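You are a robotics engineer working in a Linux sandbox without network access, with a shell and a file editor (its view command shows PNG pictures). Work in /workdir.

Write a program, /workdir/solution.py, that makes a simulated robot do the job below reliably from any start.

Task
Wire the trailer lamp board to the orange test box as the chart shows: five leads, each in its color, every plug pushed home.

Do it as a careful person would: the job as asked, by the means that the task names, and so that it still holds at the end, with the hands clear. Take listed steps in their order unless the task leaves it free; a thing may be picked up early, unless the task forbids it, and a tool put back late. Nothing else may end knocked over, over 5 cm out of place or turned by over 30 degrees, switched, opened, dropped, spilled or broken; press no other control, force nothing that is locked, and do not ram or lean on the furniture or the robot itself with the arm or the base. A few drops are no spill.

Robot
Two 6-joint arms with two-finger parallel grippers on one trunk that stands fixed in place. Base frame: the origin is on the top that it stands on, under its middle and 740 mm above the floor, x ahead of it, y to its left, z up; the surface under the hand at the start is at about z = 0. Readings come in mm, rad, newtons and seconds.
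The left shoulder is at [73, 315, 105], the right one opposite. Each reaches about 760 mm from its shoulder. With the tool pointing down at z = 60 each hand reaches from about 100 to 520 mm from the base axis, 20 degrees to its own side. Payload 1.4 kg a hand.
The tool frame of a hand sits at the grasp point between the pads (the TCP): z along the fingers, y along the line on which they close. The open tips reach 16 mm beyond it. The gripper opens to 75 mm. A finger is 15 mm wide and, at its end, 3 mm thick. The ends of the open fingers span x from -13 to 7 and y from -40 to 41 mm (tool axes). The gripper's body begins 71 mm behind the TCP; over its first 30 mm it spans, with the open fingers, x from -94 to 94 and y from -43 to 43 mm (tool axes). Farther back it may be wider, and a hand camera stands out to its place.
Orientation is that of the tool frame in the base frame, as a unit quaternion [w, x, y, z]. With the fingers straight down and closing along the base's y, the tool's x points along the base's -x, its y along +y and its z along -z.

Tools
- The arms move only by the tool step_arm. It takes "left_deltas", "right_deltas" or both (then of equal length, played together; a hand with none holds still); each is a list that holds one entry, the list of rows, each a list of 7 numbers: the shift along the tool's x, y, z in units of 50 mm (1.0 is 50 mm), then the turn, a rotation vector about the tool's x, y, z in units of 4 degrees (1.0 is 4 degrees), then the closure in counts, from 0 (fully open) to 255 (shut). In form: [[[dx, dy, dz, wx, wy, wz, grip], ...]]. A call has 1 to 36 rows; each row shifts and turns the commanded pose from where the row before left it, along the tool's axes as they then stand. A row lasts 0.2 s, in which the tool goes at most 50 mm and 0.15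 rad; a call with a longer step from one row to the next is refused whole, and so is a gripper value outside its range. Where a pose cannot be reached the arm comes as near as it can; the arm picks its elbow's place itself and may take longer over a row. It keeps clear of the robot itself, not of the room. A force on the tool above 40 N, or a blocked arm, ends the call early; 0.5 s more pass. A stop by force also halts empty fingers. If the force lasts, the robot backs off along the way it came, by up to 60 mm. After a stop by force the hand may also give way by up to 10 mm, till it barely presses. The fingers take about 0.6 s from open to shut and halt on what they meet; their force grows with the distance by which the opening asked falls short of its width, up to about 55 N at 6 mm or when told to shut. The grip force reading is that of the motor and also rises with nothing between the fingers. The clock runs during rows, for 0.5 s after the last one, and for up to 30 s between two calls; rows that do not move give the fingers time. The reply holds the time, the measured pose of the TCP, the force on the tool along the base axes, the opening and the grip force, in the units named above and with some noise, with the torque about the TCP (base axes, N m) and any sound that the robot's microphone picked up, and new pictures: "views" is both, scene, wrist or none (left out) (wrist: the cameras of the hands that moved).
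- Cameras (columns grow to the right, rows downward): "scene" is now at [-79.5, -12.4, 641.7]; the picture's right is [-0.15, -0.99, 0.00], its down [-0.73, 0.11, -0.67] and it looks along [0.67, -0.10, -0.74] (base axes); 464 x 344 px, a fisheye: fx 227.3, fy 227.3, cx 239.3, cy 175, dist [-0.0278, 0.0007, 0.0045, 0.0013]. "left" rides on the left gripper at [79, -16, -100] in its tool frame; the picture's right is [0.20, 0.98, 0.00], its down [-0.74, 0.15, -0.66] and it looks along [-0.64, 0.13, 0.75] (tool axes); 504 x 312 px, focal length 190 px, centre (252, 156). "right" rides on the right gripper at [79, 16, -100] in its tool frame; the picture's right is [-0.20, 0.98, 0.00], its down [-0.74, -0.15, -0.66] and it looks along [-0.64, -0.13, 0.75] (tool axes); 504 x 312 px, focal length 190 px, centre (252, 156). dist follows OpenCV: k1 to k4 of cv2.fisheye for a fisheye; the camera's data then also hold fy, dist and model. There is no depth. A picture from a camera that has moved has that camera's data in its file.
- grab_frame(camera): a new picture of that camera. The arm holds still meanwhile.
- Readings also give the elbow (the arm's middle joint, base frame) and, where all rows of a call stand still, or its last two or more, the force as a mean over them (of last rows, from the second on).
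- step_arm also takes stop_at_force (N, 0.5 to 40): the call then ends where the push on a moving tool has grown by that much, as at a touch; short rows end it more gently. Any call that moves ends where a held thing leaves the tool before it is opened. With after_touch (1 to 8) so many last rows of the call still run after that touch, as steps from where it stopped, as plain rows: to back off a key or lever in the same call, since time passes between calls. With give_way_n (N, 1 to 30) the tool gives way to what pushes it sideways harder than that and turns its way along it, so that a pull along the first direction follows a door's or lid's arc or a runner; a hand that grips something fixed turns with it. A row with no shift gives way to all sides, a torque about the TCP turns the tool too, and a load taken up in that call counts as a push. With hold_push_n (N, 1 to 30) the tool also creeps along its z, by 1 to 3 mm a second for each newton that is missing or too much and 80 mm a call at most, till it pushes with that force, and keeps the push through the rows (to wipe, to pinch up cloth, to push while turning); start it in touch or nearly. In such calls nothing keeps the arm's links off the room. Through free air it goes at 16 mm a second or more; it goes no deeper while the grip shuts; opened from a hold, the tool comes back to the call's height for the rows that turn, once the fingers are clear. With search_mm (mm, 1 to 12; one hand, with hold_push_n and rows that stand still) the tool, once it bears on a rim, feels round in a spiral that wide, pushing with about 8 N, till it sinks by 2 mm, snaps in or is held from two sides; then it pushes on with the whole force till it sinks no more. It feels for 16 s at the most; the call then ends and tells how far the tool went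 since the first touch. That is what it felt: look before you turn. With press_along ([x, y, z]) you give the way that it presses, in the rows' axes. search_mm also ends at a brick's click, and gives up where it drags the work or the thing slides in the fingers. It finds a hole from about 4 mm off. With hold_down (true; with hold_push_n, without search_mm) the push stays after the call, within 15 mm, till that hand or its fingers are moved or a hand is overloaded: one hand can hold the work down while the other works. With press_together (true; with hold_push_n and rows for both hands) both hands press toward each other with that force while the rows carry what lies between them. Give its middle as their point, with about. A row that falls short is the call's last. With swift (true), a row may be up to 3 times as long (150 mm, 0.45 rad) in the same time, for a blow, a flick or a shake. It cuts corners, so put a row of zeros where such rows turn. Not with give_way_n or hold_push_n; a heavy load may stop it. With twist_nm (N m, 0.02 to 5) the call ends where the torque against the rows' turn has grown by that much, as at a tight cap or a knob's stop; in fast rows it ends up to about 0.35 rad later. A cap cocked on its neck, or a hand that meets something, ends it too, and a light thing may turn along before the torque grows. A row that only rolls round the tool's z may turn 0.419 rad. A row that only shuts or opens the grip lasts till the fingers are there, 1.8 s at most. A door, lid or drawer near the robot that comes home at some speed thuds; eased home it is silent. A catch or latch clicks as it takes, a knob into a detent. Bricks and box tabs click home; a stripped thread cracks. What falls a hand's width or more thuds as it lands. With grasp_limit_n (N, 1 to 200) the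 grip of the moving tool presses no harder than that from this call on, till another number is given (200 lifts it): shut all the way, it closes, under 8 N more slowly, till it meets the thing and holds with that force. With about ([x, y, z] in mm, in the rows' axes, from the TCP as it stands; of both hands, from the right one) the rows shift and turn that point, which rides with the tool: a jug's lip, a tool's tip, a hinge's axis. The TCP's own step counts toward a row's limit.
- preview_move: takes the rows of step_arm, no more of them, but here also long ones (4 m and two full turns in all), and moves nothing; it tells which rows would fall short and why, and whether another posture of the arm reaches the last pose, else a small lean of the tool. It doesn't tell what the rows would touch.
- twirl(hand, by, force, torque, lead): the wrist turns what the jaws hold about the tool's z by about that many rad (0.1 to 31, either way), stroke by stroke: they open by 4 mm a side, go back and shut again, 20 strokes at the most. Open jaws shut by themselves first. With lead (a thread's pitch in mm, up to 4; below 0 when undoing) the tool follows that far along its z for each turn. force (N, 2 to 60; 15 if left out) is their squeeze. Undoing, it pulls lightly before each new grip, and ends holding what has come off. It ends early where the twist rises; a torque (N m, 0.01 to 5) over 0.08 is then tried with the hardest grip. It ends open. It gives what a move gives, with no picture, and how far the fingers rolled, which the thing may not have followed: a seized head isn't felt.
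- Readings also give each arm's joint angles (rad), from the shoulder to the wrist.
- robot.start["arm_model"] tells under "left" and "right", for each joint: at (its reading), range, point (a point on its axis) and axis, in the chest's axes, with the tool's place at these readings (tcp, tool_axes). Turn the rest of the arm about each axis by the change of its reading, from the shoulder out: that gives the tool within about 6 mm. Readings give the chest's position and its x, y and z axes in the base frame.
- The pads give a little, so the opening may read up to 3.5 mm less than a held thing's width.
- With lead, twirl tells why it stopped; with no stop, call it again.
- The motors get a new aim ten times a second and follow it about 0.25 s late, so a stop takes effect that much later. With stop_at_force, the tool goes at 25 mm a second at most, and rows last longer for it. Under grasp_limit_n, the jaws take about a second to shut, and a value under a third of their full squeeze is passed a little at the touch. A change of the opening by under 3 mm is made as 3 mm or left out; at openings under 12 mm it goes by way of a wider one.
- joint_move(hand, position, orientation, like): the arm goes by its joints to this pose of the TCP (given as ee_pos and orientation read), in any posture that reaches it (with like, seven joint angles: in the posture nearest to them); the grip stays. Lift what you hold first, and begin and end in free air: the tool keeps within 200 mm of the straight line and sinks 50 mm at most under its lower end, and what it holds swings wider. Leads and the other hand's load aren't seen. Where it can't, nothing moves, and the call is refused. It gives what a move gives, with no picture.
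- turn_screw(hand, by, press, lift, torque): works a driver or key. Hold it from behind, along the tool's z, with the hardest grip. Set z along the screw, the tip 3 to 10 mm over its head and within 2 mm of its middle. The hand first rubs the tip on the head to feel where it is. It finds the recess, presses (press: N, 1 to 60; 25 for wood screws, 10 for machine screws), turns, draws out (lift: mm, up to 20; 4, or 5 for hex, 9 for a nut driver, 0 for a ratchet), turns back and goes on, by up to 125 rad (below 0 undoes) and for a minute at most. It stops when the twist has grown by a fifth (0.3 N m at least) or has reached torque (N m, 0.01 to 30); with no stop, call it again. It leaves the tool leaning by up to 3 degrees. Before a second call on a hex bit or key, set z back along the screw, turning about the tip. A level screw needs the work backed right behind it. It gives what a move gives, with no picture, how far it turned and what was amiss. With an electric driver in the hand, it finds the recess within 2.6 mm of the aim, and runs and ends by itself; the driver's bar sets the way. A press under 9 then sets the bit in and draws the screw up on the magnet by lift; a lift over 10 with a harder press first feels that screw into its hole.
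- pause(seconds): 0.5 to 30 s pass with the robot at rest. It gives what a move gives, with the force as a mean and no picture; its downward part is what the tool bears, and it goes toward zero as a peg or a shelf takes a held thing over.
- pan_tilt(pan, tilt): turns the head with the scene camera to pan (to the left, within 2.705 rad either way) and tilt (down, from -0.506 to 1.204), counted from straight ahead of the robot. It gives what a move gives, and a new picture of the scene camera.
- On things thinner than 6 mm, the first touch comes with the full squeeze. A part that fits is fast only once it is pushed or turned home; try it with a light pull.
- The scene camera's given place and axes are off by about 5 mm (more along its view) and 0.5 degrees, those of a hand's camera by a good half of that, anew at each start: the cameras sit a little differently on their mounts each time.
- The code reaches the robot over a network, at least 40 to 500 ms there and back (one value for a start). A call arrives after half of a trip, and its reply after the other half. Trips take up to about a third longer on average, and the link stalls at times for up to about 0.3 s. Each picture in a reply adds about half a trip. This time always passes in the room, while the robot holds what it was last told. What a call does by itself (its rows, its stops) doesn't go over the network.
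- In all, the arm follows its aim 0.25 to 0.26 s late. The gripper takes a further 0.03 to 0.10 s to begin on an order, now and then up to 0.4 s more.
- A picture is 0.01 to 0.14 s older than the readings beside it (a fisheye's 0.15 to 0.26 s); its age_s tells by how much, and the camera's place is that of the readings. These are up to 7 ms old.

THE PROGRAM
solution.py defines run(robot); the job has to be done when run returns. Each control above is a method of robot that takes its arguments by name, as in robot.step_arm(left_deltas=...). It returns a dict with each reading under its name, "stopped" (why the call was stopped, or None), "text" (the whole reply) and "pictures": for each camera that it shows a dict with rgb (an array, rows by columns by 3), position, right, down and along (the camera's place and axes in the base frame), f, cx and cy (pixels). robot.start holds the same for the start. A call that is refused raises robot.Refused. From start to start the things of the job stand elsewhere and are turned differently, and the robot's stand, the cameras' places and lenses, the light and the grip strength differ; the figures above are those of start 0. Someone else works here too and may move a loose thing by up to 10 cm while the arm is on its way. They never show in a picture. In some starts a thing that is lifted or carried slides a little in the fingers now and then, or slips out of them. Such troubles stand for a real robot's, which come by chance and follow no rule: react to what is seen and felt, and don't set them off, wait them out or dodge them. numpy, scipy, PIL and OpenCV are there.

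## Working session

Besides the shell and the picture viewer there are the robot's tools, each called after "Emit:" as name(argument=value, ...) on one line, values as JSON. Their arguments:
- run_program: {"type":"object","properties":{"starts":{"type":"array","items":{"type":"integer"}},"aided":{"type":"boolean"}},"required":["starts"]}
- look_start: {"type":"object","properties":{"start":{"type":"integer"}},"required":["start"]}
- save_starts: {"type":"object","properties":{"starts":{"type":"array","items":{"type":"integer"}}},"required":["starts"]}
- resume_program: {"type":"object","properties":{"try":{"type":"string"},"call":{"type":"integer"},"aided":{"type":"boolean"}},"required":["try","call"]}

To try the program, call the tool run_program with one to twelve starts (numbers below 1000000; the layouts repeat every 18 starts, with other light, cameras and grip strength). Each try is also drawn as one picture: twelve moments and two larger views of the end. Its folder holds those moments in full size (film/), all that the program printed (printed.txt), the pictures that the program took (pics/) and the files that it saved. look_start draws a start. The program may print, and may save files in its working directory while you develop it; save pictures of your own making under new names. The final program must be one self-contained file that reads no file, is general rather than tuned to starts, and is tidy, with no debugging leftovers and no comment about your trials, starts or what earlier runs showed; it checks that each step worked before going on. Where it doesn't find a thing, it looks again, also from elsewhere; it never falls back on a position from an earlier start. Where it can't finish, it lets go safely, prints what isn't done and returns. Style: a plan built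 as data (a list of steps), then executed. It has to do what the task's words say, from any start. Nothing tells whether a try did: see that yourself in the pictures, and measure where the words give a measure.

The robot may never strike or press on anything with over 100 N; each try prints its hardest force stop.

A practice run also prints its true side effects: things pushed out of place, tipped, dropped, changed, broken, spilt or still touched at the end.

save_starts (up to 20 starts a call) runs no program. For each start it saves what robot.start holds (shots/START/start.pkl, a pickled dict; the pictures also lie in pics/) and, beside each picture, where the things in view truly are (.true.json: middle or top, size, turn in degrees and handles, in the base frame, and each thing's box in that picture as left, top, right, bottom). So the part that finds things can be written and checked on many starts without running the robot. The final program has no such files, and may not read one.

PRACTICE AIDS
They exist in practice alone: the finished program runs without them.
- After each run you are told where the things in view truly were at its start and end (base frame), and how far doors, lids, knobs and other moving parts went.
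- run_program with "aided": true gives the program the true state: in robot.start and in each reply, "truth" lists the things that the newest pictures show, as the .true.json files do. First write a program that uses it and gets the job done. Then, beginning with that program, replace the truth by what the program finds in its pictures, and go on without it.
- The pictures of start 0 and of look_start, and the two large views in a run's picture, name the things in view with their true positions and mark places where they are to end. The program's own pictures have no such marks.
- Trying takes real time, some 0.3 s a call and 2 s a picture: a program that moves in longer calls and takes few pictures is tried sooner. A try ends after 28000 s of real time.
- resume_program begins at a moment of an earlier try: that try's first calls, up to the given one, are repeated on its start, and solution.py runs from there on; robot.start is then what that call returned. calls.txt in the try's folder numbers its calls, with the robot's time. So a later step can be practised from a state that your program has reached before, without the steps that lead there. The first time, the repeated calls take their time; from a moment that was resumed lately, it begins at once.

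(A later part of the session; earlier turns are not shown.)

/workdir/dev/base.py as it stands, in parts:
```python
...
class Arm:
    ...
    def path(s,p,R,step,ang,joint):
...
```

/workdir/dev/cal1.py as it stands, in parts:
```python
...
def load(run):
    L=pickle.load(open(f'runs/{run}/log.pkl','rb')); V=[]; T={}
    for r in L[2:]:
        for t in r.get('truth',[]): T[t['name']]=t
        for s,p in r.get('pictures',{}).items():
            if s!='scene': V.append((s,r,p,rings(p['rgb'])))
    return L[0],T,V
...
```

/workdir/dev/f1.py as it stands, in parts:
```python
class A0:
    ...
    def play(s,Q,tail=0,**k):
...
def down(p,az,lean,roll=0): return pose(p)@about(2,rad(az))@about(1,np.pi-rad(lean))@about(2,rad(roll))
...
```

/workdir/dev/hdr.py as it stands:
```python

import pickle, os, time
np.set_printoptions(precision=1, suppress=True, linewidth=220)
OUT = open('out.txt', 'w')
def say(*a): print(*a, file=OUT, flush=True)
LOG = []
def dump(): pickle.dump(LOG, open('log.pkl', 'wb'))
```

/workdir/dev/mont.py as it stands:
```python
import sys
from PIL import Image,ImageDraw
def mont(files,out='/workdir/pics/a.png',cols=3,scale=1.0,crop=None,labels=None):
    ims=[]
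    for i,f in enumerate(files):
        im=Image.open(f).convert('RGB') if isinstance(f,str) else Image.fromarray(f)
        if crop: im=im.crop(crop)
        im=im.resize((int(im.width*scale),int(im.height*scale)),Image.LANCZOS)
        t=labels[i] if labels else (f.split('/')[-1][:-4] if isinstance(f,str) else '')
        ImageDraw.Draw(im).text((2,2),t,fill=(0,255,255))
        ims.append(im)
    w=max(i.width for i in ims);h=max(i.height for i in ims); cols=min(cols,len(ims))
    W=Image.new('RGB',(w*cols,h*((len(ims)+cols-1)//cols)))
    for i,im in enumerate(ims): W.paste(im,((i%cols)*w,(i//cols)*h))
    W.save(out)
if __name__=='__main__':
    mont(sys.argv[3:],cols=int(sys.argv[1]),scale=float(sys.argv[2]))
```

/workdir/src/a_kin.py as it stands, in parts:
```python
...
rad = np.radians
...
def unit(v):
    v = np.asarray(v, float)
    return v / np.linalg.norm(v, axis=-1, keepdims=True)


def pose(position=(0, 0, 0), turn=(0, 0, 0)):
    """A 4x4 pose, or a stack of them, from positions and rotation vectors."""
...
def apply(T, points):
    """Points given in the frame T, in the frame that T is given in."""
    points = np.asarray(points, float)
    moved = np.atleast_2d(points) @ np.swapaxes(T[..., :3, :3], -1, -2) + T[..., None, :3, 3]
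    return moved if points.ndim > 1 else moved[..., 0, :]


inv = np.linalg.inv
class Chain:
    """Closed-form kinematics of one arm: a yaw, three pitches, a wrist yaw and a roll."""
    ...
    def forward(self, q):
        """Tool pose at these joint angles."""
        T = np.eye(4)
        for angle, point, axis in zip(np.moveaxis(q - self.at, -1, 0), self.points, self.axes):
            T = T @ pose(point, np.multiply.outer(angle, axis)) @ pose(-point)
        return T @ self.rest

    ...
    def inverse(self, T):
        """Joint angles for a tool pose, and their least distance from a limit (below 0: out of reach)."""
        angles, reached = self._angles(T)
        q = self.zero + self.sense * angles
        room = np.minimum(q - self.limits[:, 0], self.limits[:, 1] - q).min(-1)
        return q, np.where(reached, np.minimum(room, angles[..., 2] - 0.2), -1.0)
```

```bash
cd /workdir && cat runs/011_start0/out.txt; cat > /tmp/t.py <<'E'
import pickle,numpy as np
np.set_printoptions(precision=2,suppress=True,linewidth=200)
for run in ('011_start0','011_start3'):
    L=pickle.load(open(f'/workdir/runs/{run}/log.pkl','rb'))[1:]
    q=np.degrees([r['q'] for r in L]); c=np.degrees([r['cq'] for r in L]); tag=np.array([r['tag'] for r in L])
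    for k in range(4):
        idx=np.arange(k*52,k*52+52)
        for t in ('step','ramp'):
            I=idx[tag[idx]==t]; mv=q[I]-q[I-1]; e=c[I]-q[I]
            o=''
            for j in range(6):
                a=e[mv[:,j]>0.3,j]; b=e[mv[:,j]<-0.3,j]
                o+=f' | {a.mean():5.2f}~{a.std():.2f} {b.mean():5.2f}~{b.std():.2f}'
            print(k,t,o)
L=pickle.load(open(f'/workdir/runs/011_start0/log.pkl','rb'))[1:]
q=np.degrees([r['q'] for r in L]); c=np.degrees([r['cq'] for r in L])
print(np.c_[c[1:51]-c[0],q[1:51]-c[0]][12:50:1,[0,6,1,7,2,8,3,9]])
E
python /tmp/t.py
```

```text
0.5457828924039343
0.7942971341431553
0.7684672071028462
0.6242106298406036
0 step  |  0.27~0.14 -0.27~0.17 |  0.42~0.15 -0.80~0.22 |  0.87~0.16 -0.71~0.24 |  0.71~0.37 -0.92~0.26 |  0.79~0.18 -0.74~0.23 |  0.61~0.28 -0.78~0.23
0 ramp  |  0.42~0.14 -0.49~0.10 |  0.34~0.14 -0.89~0.20 |  1.10~0.20 -0.85~0.14 |  0.66~0.10 -1.01~0.14 |  0.78~0.17 -0.80~0.14 |  0.49~0.14 -0.67~0.09
1 step  |  0.22~0.10 -0.39~0.18 |  0.94~0.17 -1.40~0.22 |  0.83~0.29 -0.79~0.38 |  0.67~0.29 -1.13~0.23 |  0.78~0.23 -0.94~0.23 |  0.58~0.23 -0.71~0.18
1 ramp  |  0.31~0.16 -0.34~0.09 |  0.93~0.14 -1.79~0.09 |  1.28~0.12 -0.77~0.28 |  0.65~0.24 -1.16~0.48 |  0.84~0.19 -0.77~0.14 |  0.60~0.14 -0.67~0.13
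2 step  |  0.53~0.18 -0.14~0.21 |  0.13~0.15 -0.61~0.10 |  1.12~0.10 -0.69~0.26 |  0.95~0.28 -1.33~0.25 |  1.10~0.16 -0.50~0.24 |  0.61~0.36 -0.55~0.21
2 ramp  |  0.62~0.10 -0.13~0.11 |  0.25~0.15 -0.82~0.10 |  1.43~0.07 -0.84~0.12 |  0.83~0.13 -1.50~0.09 |  0.92~0.17 -0.61~0.11 |  0.77~0.14 -0.52~0.11
3 step  |  0.30~0.18 -0.18~0.14 |  0.56~0.16 -0.55~0.23 |  0.54~0.26 -1.05~0.10 |  0.94~0.15 -1.00~0.31 |  1.01~0.19 -0.85~0.19 |  0.88~0.26 -0.62~0.26
3 ramp  |  0.54~0.11 -0.05~0.11 |  0.59~0.20 -0.60~0.18 |  0.79~0.13 -1.31~0.16 |  0.99~0.29 -0.97~0.08 |  1.03~0.09 -0.55~0.14 |  0.99~0.10 -0.42~0.11
0 step  |  0.45~0.18 -0.23~0.14 |  0.38~0.30 -0.75~0.15 |  0.76~0.17 -0.76~0.28 |  0.72~0.24 -0.81~0.24 |  0.86~0.16 -0.86~0.21 |  0.86~0.26 -0.69~0.20
0 ramp  |  0.53~0.11 -0.24~0.20 |  0.56~0.11 -0.82~0.17 |  0.88~0.15 -1.02~0.10 |  0.68~0.11 -0.92~0.07 |  0.81~0.14 -0.82~0.17 |  0.88~0.12 -0.60~0.20
1 step  |  0.23~0.08 -0.19~0.18 |  0.79~0.14 -1.50~0.17 |  0.83~0.21 -0.73~0.18 |  0.49~0.30 -0.99~0.31 |  0.74~0.12 -0.94~0.19 |  0.74~0.19 -0.72~0.22
1 ramp  |  0.34~0.09 -0.27~0.11 |  0.92~0.16 -1.74~0.18 |  0.88~0.14 -0.70~0.30 |  0.49~0.26 -0.84~0.05 |  0.83~0.14 -0.82~0.19 |  0.78~0.16 -0.71~0.09
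2 step  |  0.43~0.28  0.01~0.24 |  0.16~0.15 -0.66~0.10 |  0.99~0.24 -0.86~0.17 |  0.97~0.23 -0.95~0.59 |  1.10~0.34 -0.52~0.37 |  0.70~0.30 -0.60~0.22
2 ramp  |  0.36~0.16 -0.12~0.16 |  0.14~0.13 -0.82~0.15 |  1.23~0.17 -0.79~0.16 |  0.88~0.14 -1.36~0.09 |  0.67~0.22 -0.61~0.18 |  0.77~0.11 -0.59~0.17
3 step  |  0.52~0.20 -0.02~0.25 |  0.54~0.09 -0.55~0.20 |  0.74~0.26 -0.94~0.12 |  0.58~0.19 -1.03~0.22 |  1.06~0.21 -0.80~0.35 |  0.92~0.24 -0.41~0.34
3 ramp  |  0.61~0.12 -0.19~0.13 |  0.58~0.16 -0.60~0.10 |  0.70~0.08 -1.10~0.11 |  0.67~0.08 -0.94~0.10 |  1.06~0.19 -0.68~0.13 |  0.85~0.12 -0.51~0.20
[[-0.42 -0.68  3.18  2.87 -0.   -0.59 -0.79 -1.15]
 [ 3.14  2.93 -0.28  0.46  1.8   0.9  -0.03 -0.75]
 [-0.6  -0.39  1.64  1.04  1.48  1.01  4.54  3.55]
 [ 2.99  2.59  3.28  3.04 -3.4  -2.6   3.82  3.95]
 [-2.46 -1.99  3.31  2.93  2.73  1.87  3.38  3.89]
 [ 2.11  1.9   2.96  3.04 -1.64 -0.71  0.41  1.08]
 [-3.22 -2.68  1.62  2.35  0.8  -0.54 -4.95 -3.73]
 [ 1.81  1.33  0.09  1.15  3.    1.81 -4.56 -3.9 ]
 [-1.09 -0.96 -0.49  0.46  3.26  2.27  0.65 -0.24]
 [ 2.72  2.53 -1.92 -1.03 -2.63 -2.2  -2.22 -1.21]
 [ 2.17  2.19  0.42  0.06 -1.48 -2.2  -0.91 -1.15]
 [ 3.21  2.82 -0.91 -0.05  0.37 -0.42  0.99  0.17]
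 [-3.6  -3.2   3.6   3.33 -3.6  -2.89  3.6   2.74]
 [-3.   -3.2   3.    3.33 -3.   -2.89  3.    2.86]
 [-2.4  -2.79  2.4   3.27 -2.4  -2.89  2.4   2.86]
 [-1.8  -2.11  1.8   2.93 -1.8  -2.89  1.8   2.86]
 [-1.2  -1.71  1.2   2.24 -1.2  -2.2   1.2   2.17]
 [-0.6  -1.08  0.6   1.15 -0.6  -1.34  0.6   1.37]
 [ 0.   -0.68  0.    1.04  0.   -1.11  0.    0.97]
 [ 0.6   0.3  -0.6   0.12  0.6  -0.31 -0.6   0.39]
 [ 1.2   0.81 -1.2  -0.05  1.2  -0.02 -1.2  -0.24]
 [ 1.8   1.33 -1.8  -0.74  1.8   0.49 -1.8  -0.52]
 [ 2.4   1.9  -2.4  -1.43  2.4   1.18 -2.4  -1.21]
 [ 3.    2.53 -3.   -2.23  3.    1.81 -3.   -1.84]
 [ 3.6   3.11 -3.6  -2.34  3.6   2.27 -3.6  -2.41]
 [ 3.6   3.51 -3.6  -2.57  3.6   2.5  -3.6  -2.76]
 [ 3.    3.22 -3.   -2.57  3.    2.5  -3.   -2.76]
 [ 2.4   2.93 -2.4  -2.57  2.4   2.5  -2.4  -2.76]
 [ 1.8   2.19 -1.8  -2.17  1.8   2.5  -1.8  -2.53]
 [ 1.2   1.5  -1.2  -1.26  1.2   1.81 -1.2  -1.84]
 [ 0.6   1.22 -0.6  -0.97  0.6   1.47 -0.6  -1.21]
 [ 0.    0.53  0.   -0.74  0.    1.01  0.   -0.75]
 [-0.6  -0.1   0.6   0.23 -0.6   0.21  0.6   0.05]
 [-1.2  -0.68  1.2   0.52 -1.2  -0.14  1.2   0.57]
 [-1.8  -1.31  1.8   1.26 -1.8  -0.82  1.8   1.08]
 [-2.4  -1.76  2.4   2.12 -2.4  -1.63  2.4   1.88]
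 [-3.   -2.39  3.    2.47 -3.   -2.03  3.    2.29]
 [-3.6  -3.08  3.6   3.27 -3.6  -2.89  3.6   2.97]]
```

```bash
cd /workdir && python - <<'E'
s=open('dev/f1.py').read()
open('dev/a0.py','w').write(s[:s.index('def run')])
E
cat > dev/f2.py <<'E'
def run(robot):
    try:
        LOG.append(robot.start)
        L=A0(robot,'left'); R=A0(robot,'right')
        q,m=L.c.inverse(down([210,40,270],-65,62,0)); say(m,np.degrees(q)); L.play([L.c.inverse(down([300,300,270],0,50))[0],q])
        R.grip=212
        L.tag='bg'; L.play([q],tail=3,views='wrist')
        for az,lean in ((45,25),(0,45),(60,70),(-20,70)):
            for roll in (-110,-75,-40,0,40,75,110):
                T=down([260,-130,215],az,lean,roll)@pose([30,0,60])
                q,m=R.c.inverse(T)
                if m<0.05: say('skip',az,lean,roll); continue
                R.tag='view'; R.play([q]); LOG[-1]['pictures']=robot.grab_frame(camera='left')['pictures']
    finally: dump()
E
cat src/a_kin.py dev/hdr.py dev/a0.py dev/f2.py > solution.py; python dev/cal4.py 2>&1 | grep -A2 res | grep -v '^ \[' | head -12
```

```text
006_start0 res 0.016 0.03 [ 11.48  47.32 -19.23  35.52 150.01  70.03   0.04   0.12   0.  ]
   left dq [ 0.33  1.27 -0.14 -0.17  0.01 -4.52] cam [-2.41  4.56 -0.72] [ 0.02  0.18 -0.04] play sd [0.16 0.06 0.06 0.11 0.08 0.1 ]
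   right dq [ 0.07  0.18  0.67 -0.14  1.19  6.59] cam [ 1.65 -1.35 -1.3 ] [-0.01 -0.08  0.1 ] play sd [0.11 0.08 0.06 0.11 0.09 0.12]
--
006_start4 res 0.025 0.04 [ 11.28  46.82 -18.96  35.65 149.96  70.04   0.06   0.06   0.  ]
   left dq [ 2.43 -1.38  0.82 -2.48  2.61 -1.59] cam [ 3.48  0.43 -0.42] [-0.12  0.06 -0.  ] play sd [0.23 0.32 0.14 0.37 0.16 0.18]
   right dq [-0.53  1.55  0.09  1.34  1.54 -0.26] cam [-3.79  0.89 -6.45] [-0.22  0.1  -0.03] play sd [0.32 0.15 0.13 0.14 0.11 0.16]
006_start2 res 0.02 0.07 [ 13.19  47.23 -17.49  34.97 149.94  69.98   0.14   0.12   0.  ]
   left dq [ 0.64  1.03 -0.37 -0.2   1.3  -0.44] cam [-5.28  1.86  1.14] [ 0.13  0.24 -0.02] play sd [0.13 0.04 0.05 0.11 0.14 0.12]
   right dq [ 0.81  0.62  0.1  -1.7   0.48  0.99] cam [-5.7  -2.44  2.33] [0.09 0.35 0.04] play sd [0.13 0.09 0.08 0.1  0.16 0.13]
```

Emit:
run_program(starts=[0], aided=true)

```text
start 0: the program ran to its end; ended at 92 s after 51 calls; force stops 0; side effects: none; picture: runs/012_start0/film.png
truly, at the start (base frame, mm): white test lead middle [333.0, 497.0, 2.0]; white bullet plug middle [206.0, 479.0, 7.0], turned 106.0 degrees; white bullet plug middle [215.0, 448.0, 7.0], turned 106.0 degrees; brown test lead middle [335.0, -290.0, 6.0]; brown bullet plug middle [213.0, -320.0, 7.0], turned 109.0 degrees; brown bullet plug middle [223.0, -350.0, 7.0], turned 109.0 degrees; yellow test lead middle [420.0, 562.0, 2.0]; yellow bullet plug middle [293.0, 551.0, 7.0], turned 101.0 degrees; yellow bullet plug middle [299.0, 521.0, 7.0], turned 109.0 degrees; green test lead middle [486.0, -372.0, 2.0]; green bullet plug middle [382.0, -298.0, 7.0], turned 62.0 degrees; green bullet plug middle [367.0, -326.0, 6.0], turned 62.0 degrees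; blue test lead middle [537.0, 323.0, 2.0]; trailer lamp board middle [368.0, 38.0, 46.0], turned -89.0 degrees; wiring chart middle [545.0, 32.0, 133.0], turned -90.0 degrees; five way test box middle [220.0, 40.0, 24.0], turned -90.0 degrees
truly, at the end (base frame, mm): white test lead middle [333.0, 497.0, 2.0]; white bullet plug middle [206.0, 479.0, 7.0], turned 106.0 degrees; white bullet plug middle [215.0, 448.0, 7.0], turned 106.0 degrees; brown test lead middle [335.0, -290.0, 6.0]; brown bullet plug middle [213.0, -320.0, 7.0], turned 109.0 degrees; brown bullet plug middle [223.0, -350.0, 7.0], turned 109.0 degrees; yellow bullet plug middle [293.0, 551.0, 7.0], turned 101.0 degrees; yellow bullet plug middle [299.0, 521.0, 7.0], turned 109.0 degrees; green test lead middle [486.0, -372.0, 2.0]; green bullet plug middle [382.0, -298.0, 7.0], turned 62.0 degrees; green bullet plug middle [367.0, -326.0, 6.0], turned 62.0 degrees; trailer lamp board middle [368.0, 38.0, 46.0], turned -89.0 degrees; five way test box middle [220.0, 40.0, 24.0], turned -90.0 degrees; wiring chart middle [545.0, 32.0, 133.0], turned -90.0 degrees
```

```bash
cd /workdir && cat runs/012_start0/out.txt; python dev/mont.py 4 0.9 $(ls runs/012_start0/pics/*left.png | sed -n '2,30p' | awk 'NR==1||NR%2==0' | head -12)
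```

```text
0.8938945348176806 [ 56.4 -33.  114.5  36.8  82.4  -4.1]
skip 0 45 75
skip 0 45 110
skip 60 70 -110
skip -20 70 75
skip -20 70 110
```

View /workdir/pics/a.png

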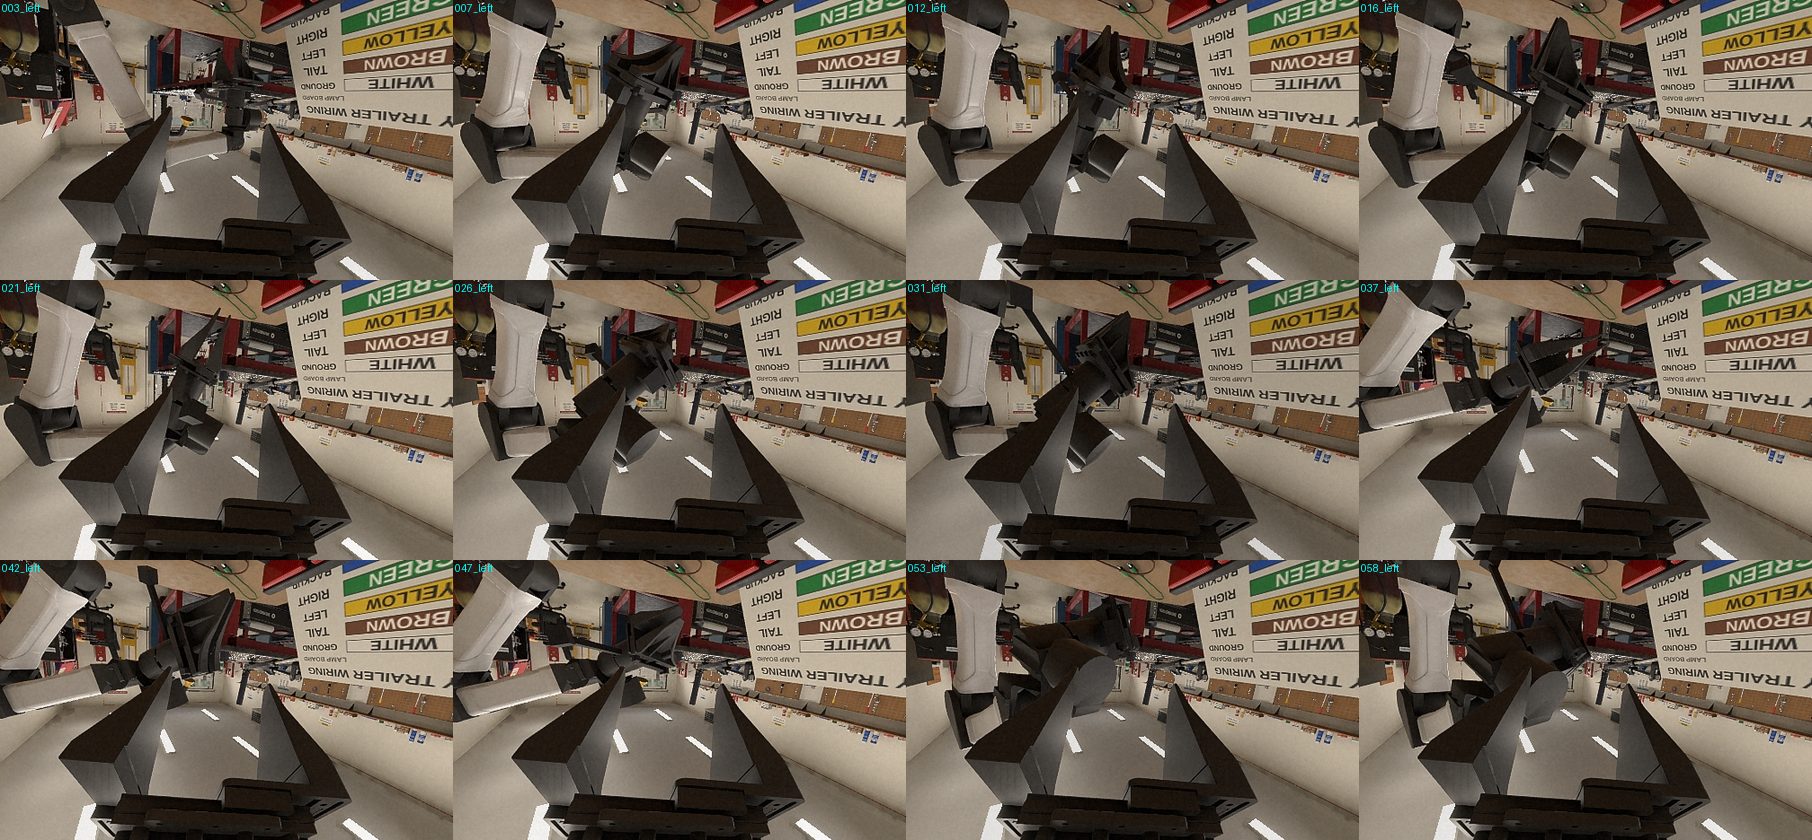

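```bash
cd /workdir && cat > /tmp/t.py <<'E'
exec(open('/workdir/src/a_kin.py').read())
import pickle,sys; sys.path.insert(0,'/workdir/dev')
from mont import mont
L=pickle.load(open('/workdir/runs/012_start0/log.pkl','rb')); st=L[0]
C={s:Chain(st,s) for s in ('left','right')}
dq={'left':rad([.33,1.27,-.14,-.17,.01,-4.52]),'right':rad([.07,.18,.67,-.14,1.19,6.59])}
def Q(r,s): return np.array(r[s+'_joint angles'])[Chain.JOINTS]
p=st['pictures']['left']; cam=pose(p['position'],Rotation.from_matrix(np.array([p['right'],p['down'],p['along']]).T).as_rotvec())
M=pose([-2.41,4.56,-.72])@inv(C['left'].forward(Q(st,'left')))@cam
V=[]
for r in L[1:]:
    if r['tag']!='view': continue
    T=inv(C['right'].forward(Q(r,'right')+dq['right']))@C['left'].forward(Q(r,'left')+dq['left'])@M
    V.append((T,r['pictures']['left']))
ims=[]
for ax,plane in ((1,0),(0,7)):
    sc=[-abs(unit(T[:3,3]-[-20,0,-40])[ax]) for T,_ in V]
    for i in np.argsort(sc)[:3]:
        T,p=V[i]; k=2.5
        u,z=np.meshgrid(np.arange(-120,120,1/k),np.arange(-170,40,1/k))
        P=np.stack([u,u*0+plane,z],-1) if ax==1 else np.stack([u*0+plane,u,z],-1)
        c=apply(inv(T),P.reshape(-1,3)); uv=(c[:,:2]/c[:,2:]*p['f']+[p['cx']-.5,p['cy']-.5]).reshape(*u.shape,2).astype(np.float32)
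        im=cv2.remap(p['rgb'],uv[...,0],uv[...,1],cv2.INTER_CUBIC); im=(255*(im/255.)**0.5).astype(np.uint8)
        for g in range(-120,120,20):
            for h in range(-160,40,20): cv2.circle(im,(int((g+120)*k),int((h+170)*k)),2 if g*h else 3,(0,255,255) if g*h else (255,255,0),-1)
        ims.append(im); print(T[:3,3].round())
mont(ims,cols=3)
E
python /tmp/t.py
```

```text
[ 66. 290. -54.]
[-146.  284.  -54.]
[  32.  277. -173.]
[276.   3. -53.]
[-337.  -37.  -52.]
[-316.  -12. -165.]
```

View /workdir/pics/a.png

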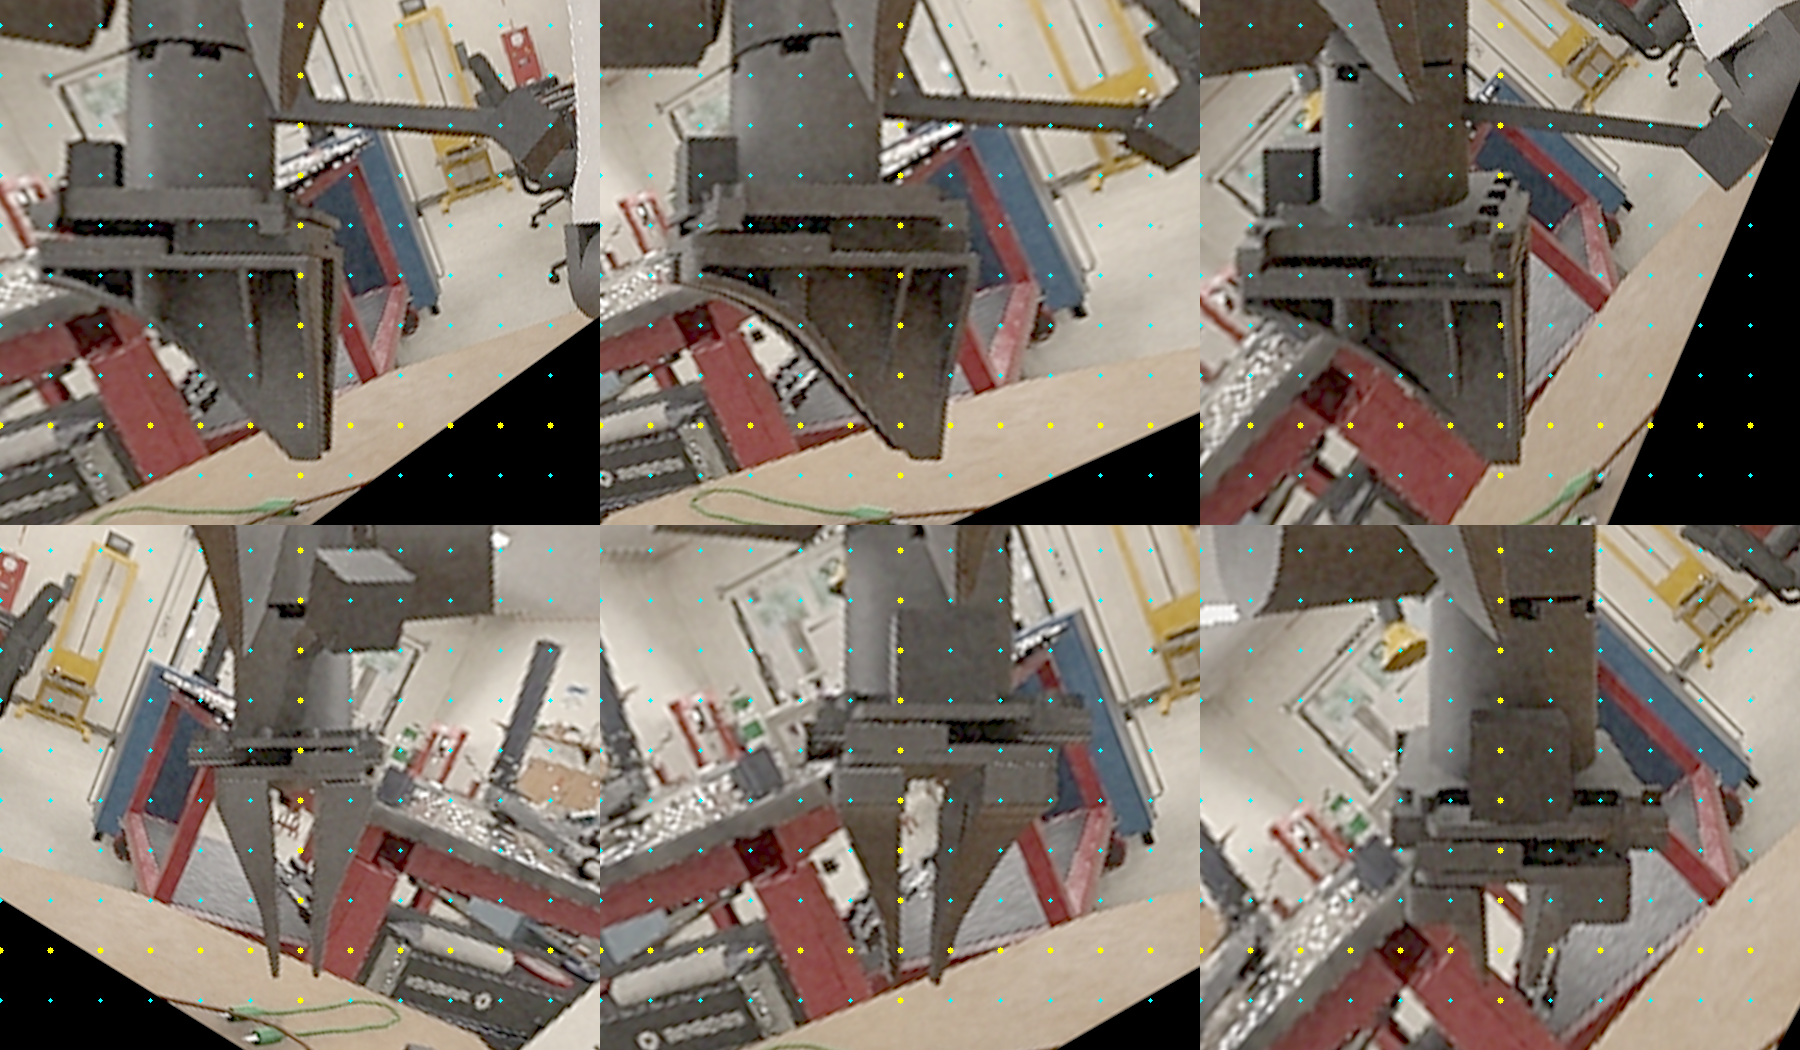

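```bash
cd /workdir && cat > dev/lib.py <<'E'
import pickle,sys,glob,json; sys.path.insert(0,'/workdir/dev')
from mont import mont
import numpy as np
np.set_printoptions(precision=2,suppress=True,linewidth=200)
def src(*names):
    return '\n'.join(open(f).read() for f in sorted(glob.glob('/workdir/src/*.py')) if not names or f.split('/')[-1][0] in names)
def start(i): return pickle.load(open(f'/workdir/shots/{i}/start.pkl','rb'))
def log(run): return pickle.load(open(glob.glob(f'/workdir/runs/{run}*/log.pkl')[0],'rb'))
def zoom(rgb,c,h,k,lines=(),dots=(),gamma=1):
    import cv2
    x,y=np.round(c).astype(int); M=np.array([[k,0,(h-x+.5)*k-.5],[0,k,(h-y+.5)*k-.5]],float)
    im=cv2.warpAffine(rgb,M,(int(2*h*k),int(2*h*k)),flags=cv2.INTER_CUBIC); im=(255*(im/255.)**gamma).astype(np.uint8)
    f=lambda u:np.round(((np.asarray(u)-[x-h,y-h])*k-.5)*16).astype(np.int32)
    for l in lines: cv2.polylines(im,[f(l)],False,(0,255,255),1,cv2.LINE_AA,4)
    for d,col in zip(dots,[(255,0,255),(0,255,255),(255,255,0),(255,0,0)]):
        for u in d: cv2.circle(im,tuple(map(int,f(u))),16,col,-1,cv2.LINE_AA,4)
    return im
E
cat > /tmp/t.py <<'E'
exec(open('/workdir/dev/lib.py').read()); exec(src('a'))
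ims=[]
for i,s in ((0,'right'),(2,'right'),(7,'left'),(14,'left')):
    st=start(i); c=Chain(st,s); p=st['pictures'][s]
    cam=pose(p['position'],Rotation.from_matrix(np.array([p['right'],p['down'],p['along']]).T).as_rotvec())
    T=inv(cam)@c.forward(np.array(st[s+'_joint angles'])[Chain.JOINTS]); h=37.5
    for sg in (-1,1):
        P=np.array([[10,h+10,-24],[7,h+3,16],[7,h,16],[-5,h,16],[-39,h,-24]])*[1,sg,1]
        u=apply(T,P); u=u[:,:2]/u[:,2:]*p['f']+[p['cx'],p['cy']]
        ims.append(zoom(p['rgb'],u[2]+[0,18],32,7,[u],gamma=.6))
    print(inv(T)[:3,3],p['f'],p['cx'],p['cy'],st[s+'_opening'],p.keys())
mont(ims,cols=4)
E
python /tmp/t.py
```

```text
[  78.75   16.35 -100.65] 189.7 252.0 156.0 75.0 dict_keys(['position', 'right', 'down', 'along', 'f', 'cx', 'cy', 'age_s', 'rgb'])
[ 78.21  15.73 -99.84] 189.7 252.0 156.0 75.0 dict_keys(['position', 'right', 'down', 'along', 'f', 'cx', 'cy', 'age_s', 'rgb'])
[ 78.41 -17.25 -99.32] 189.7 252.0 156.0 75.1 dict_keys(['position', 'right', 'down', 'along', 'f', 'cx', 'cy', 'age_s', 'rgb'])
[ 79.28 -15.9  -99.39] 189.7 252.0 156.0 75.0 dict_keys(['position', 'right', 'down', 'along', 'f', 'cx', 'cy', 'age_s', 'rgb'])
```

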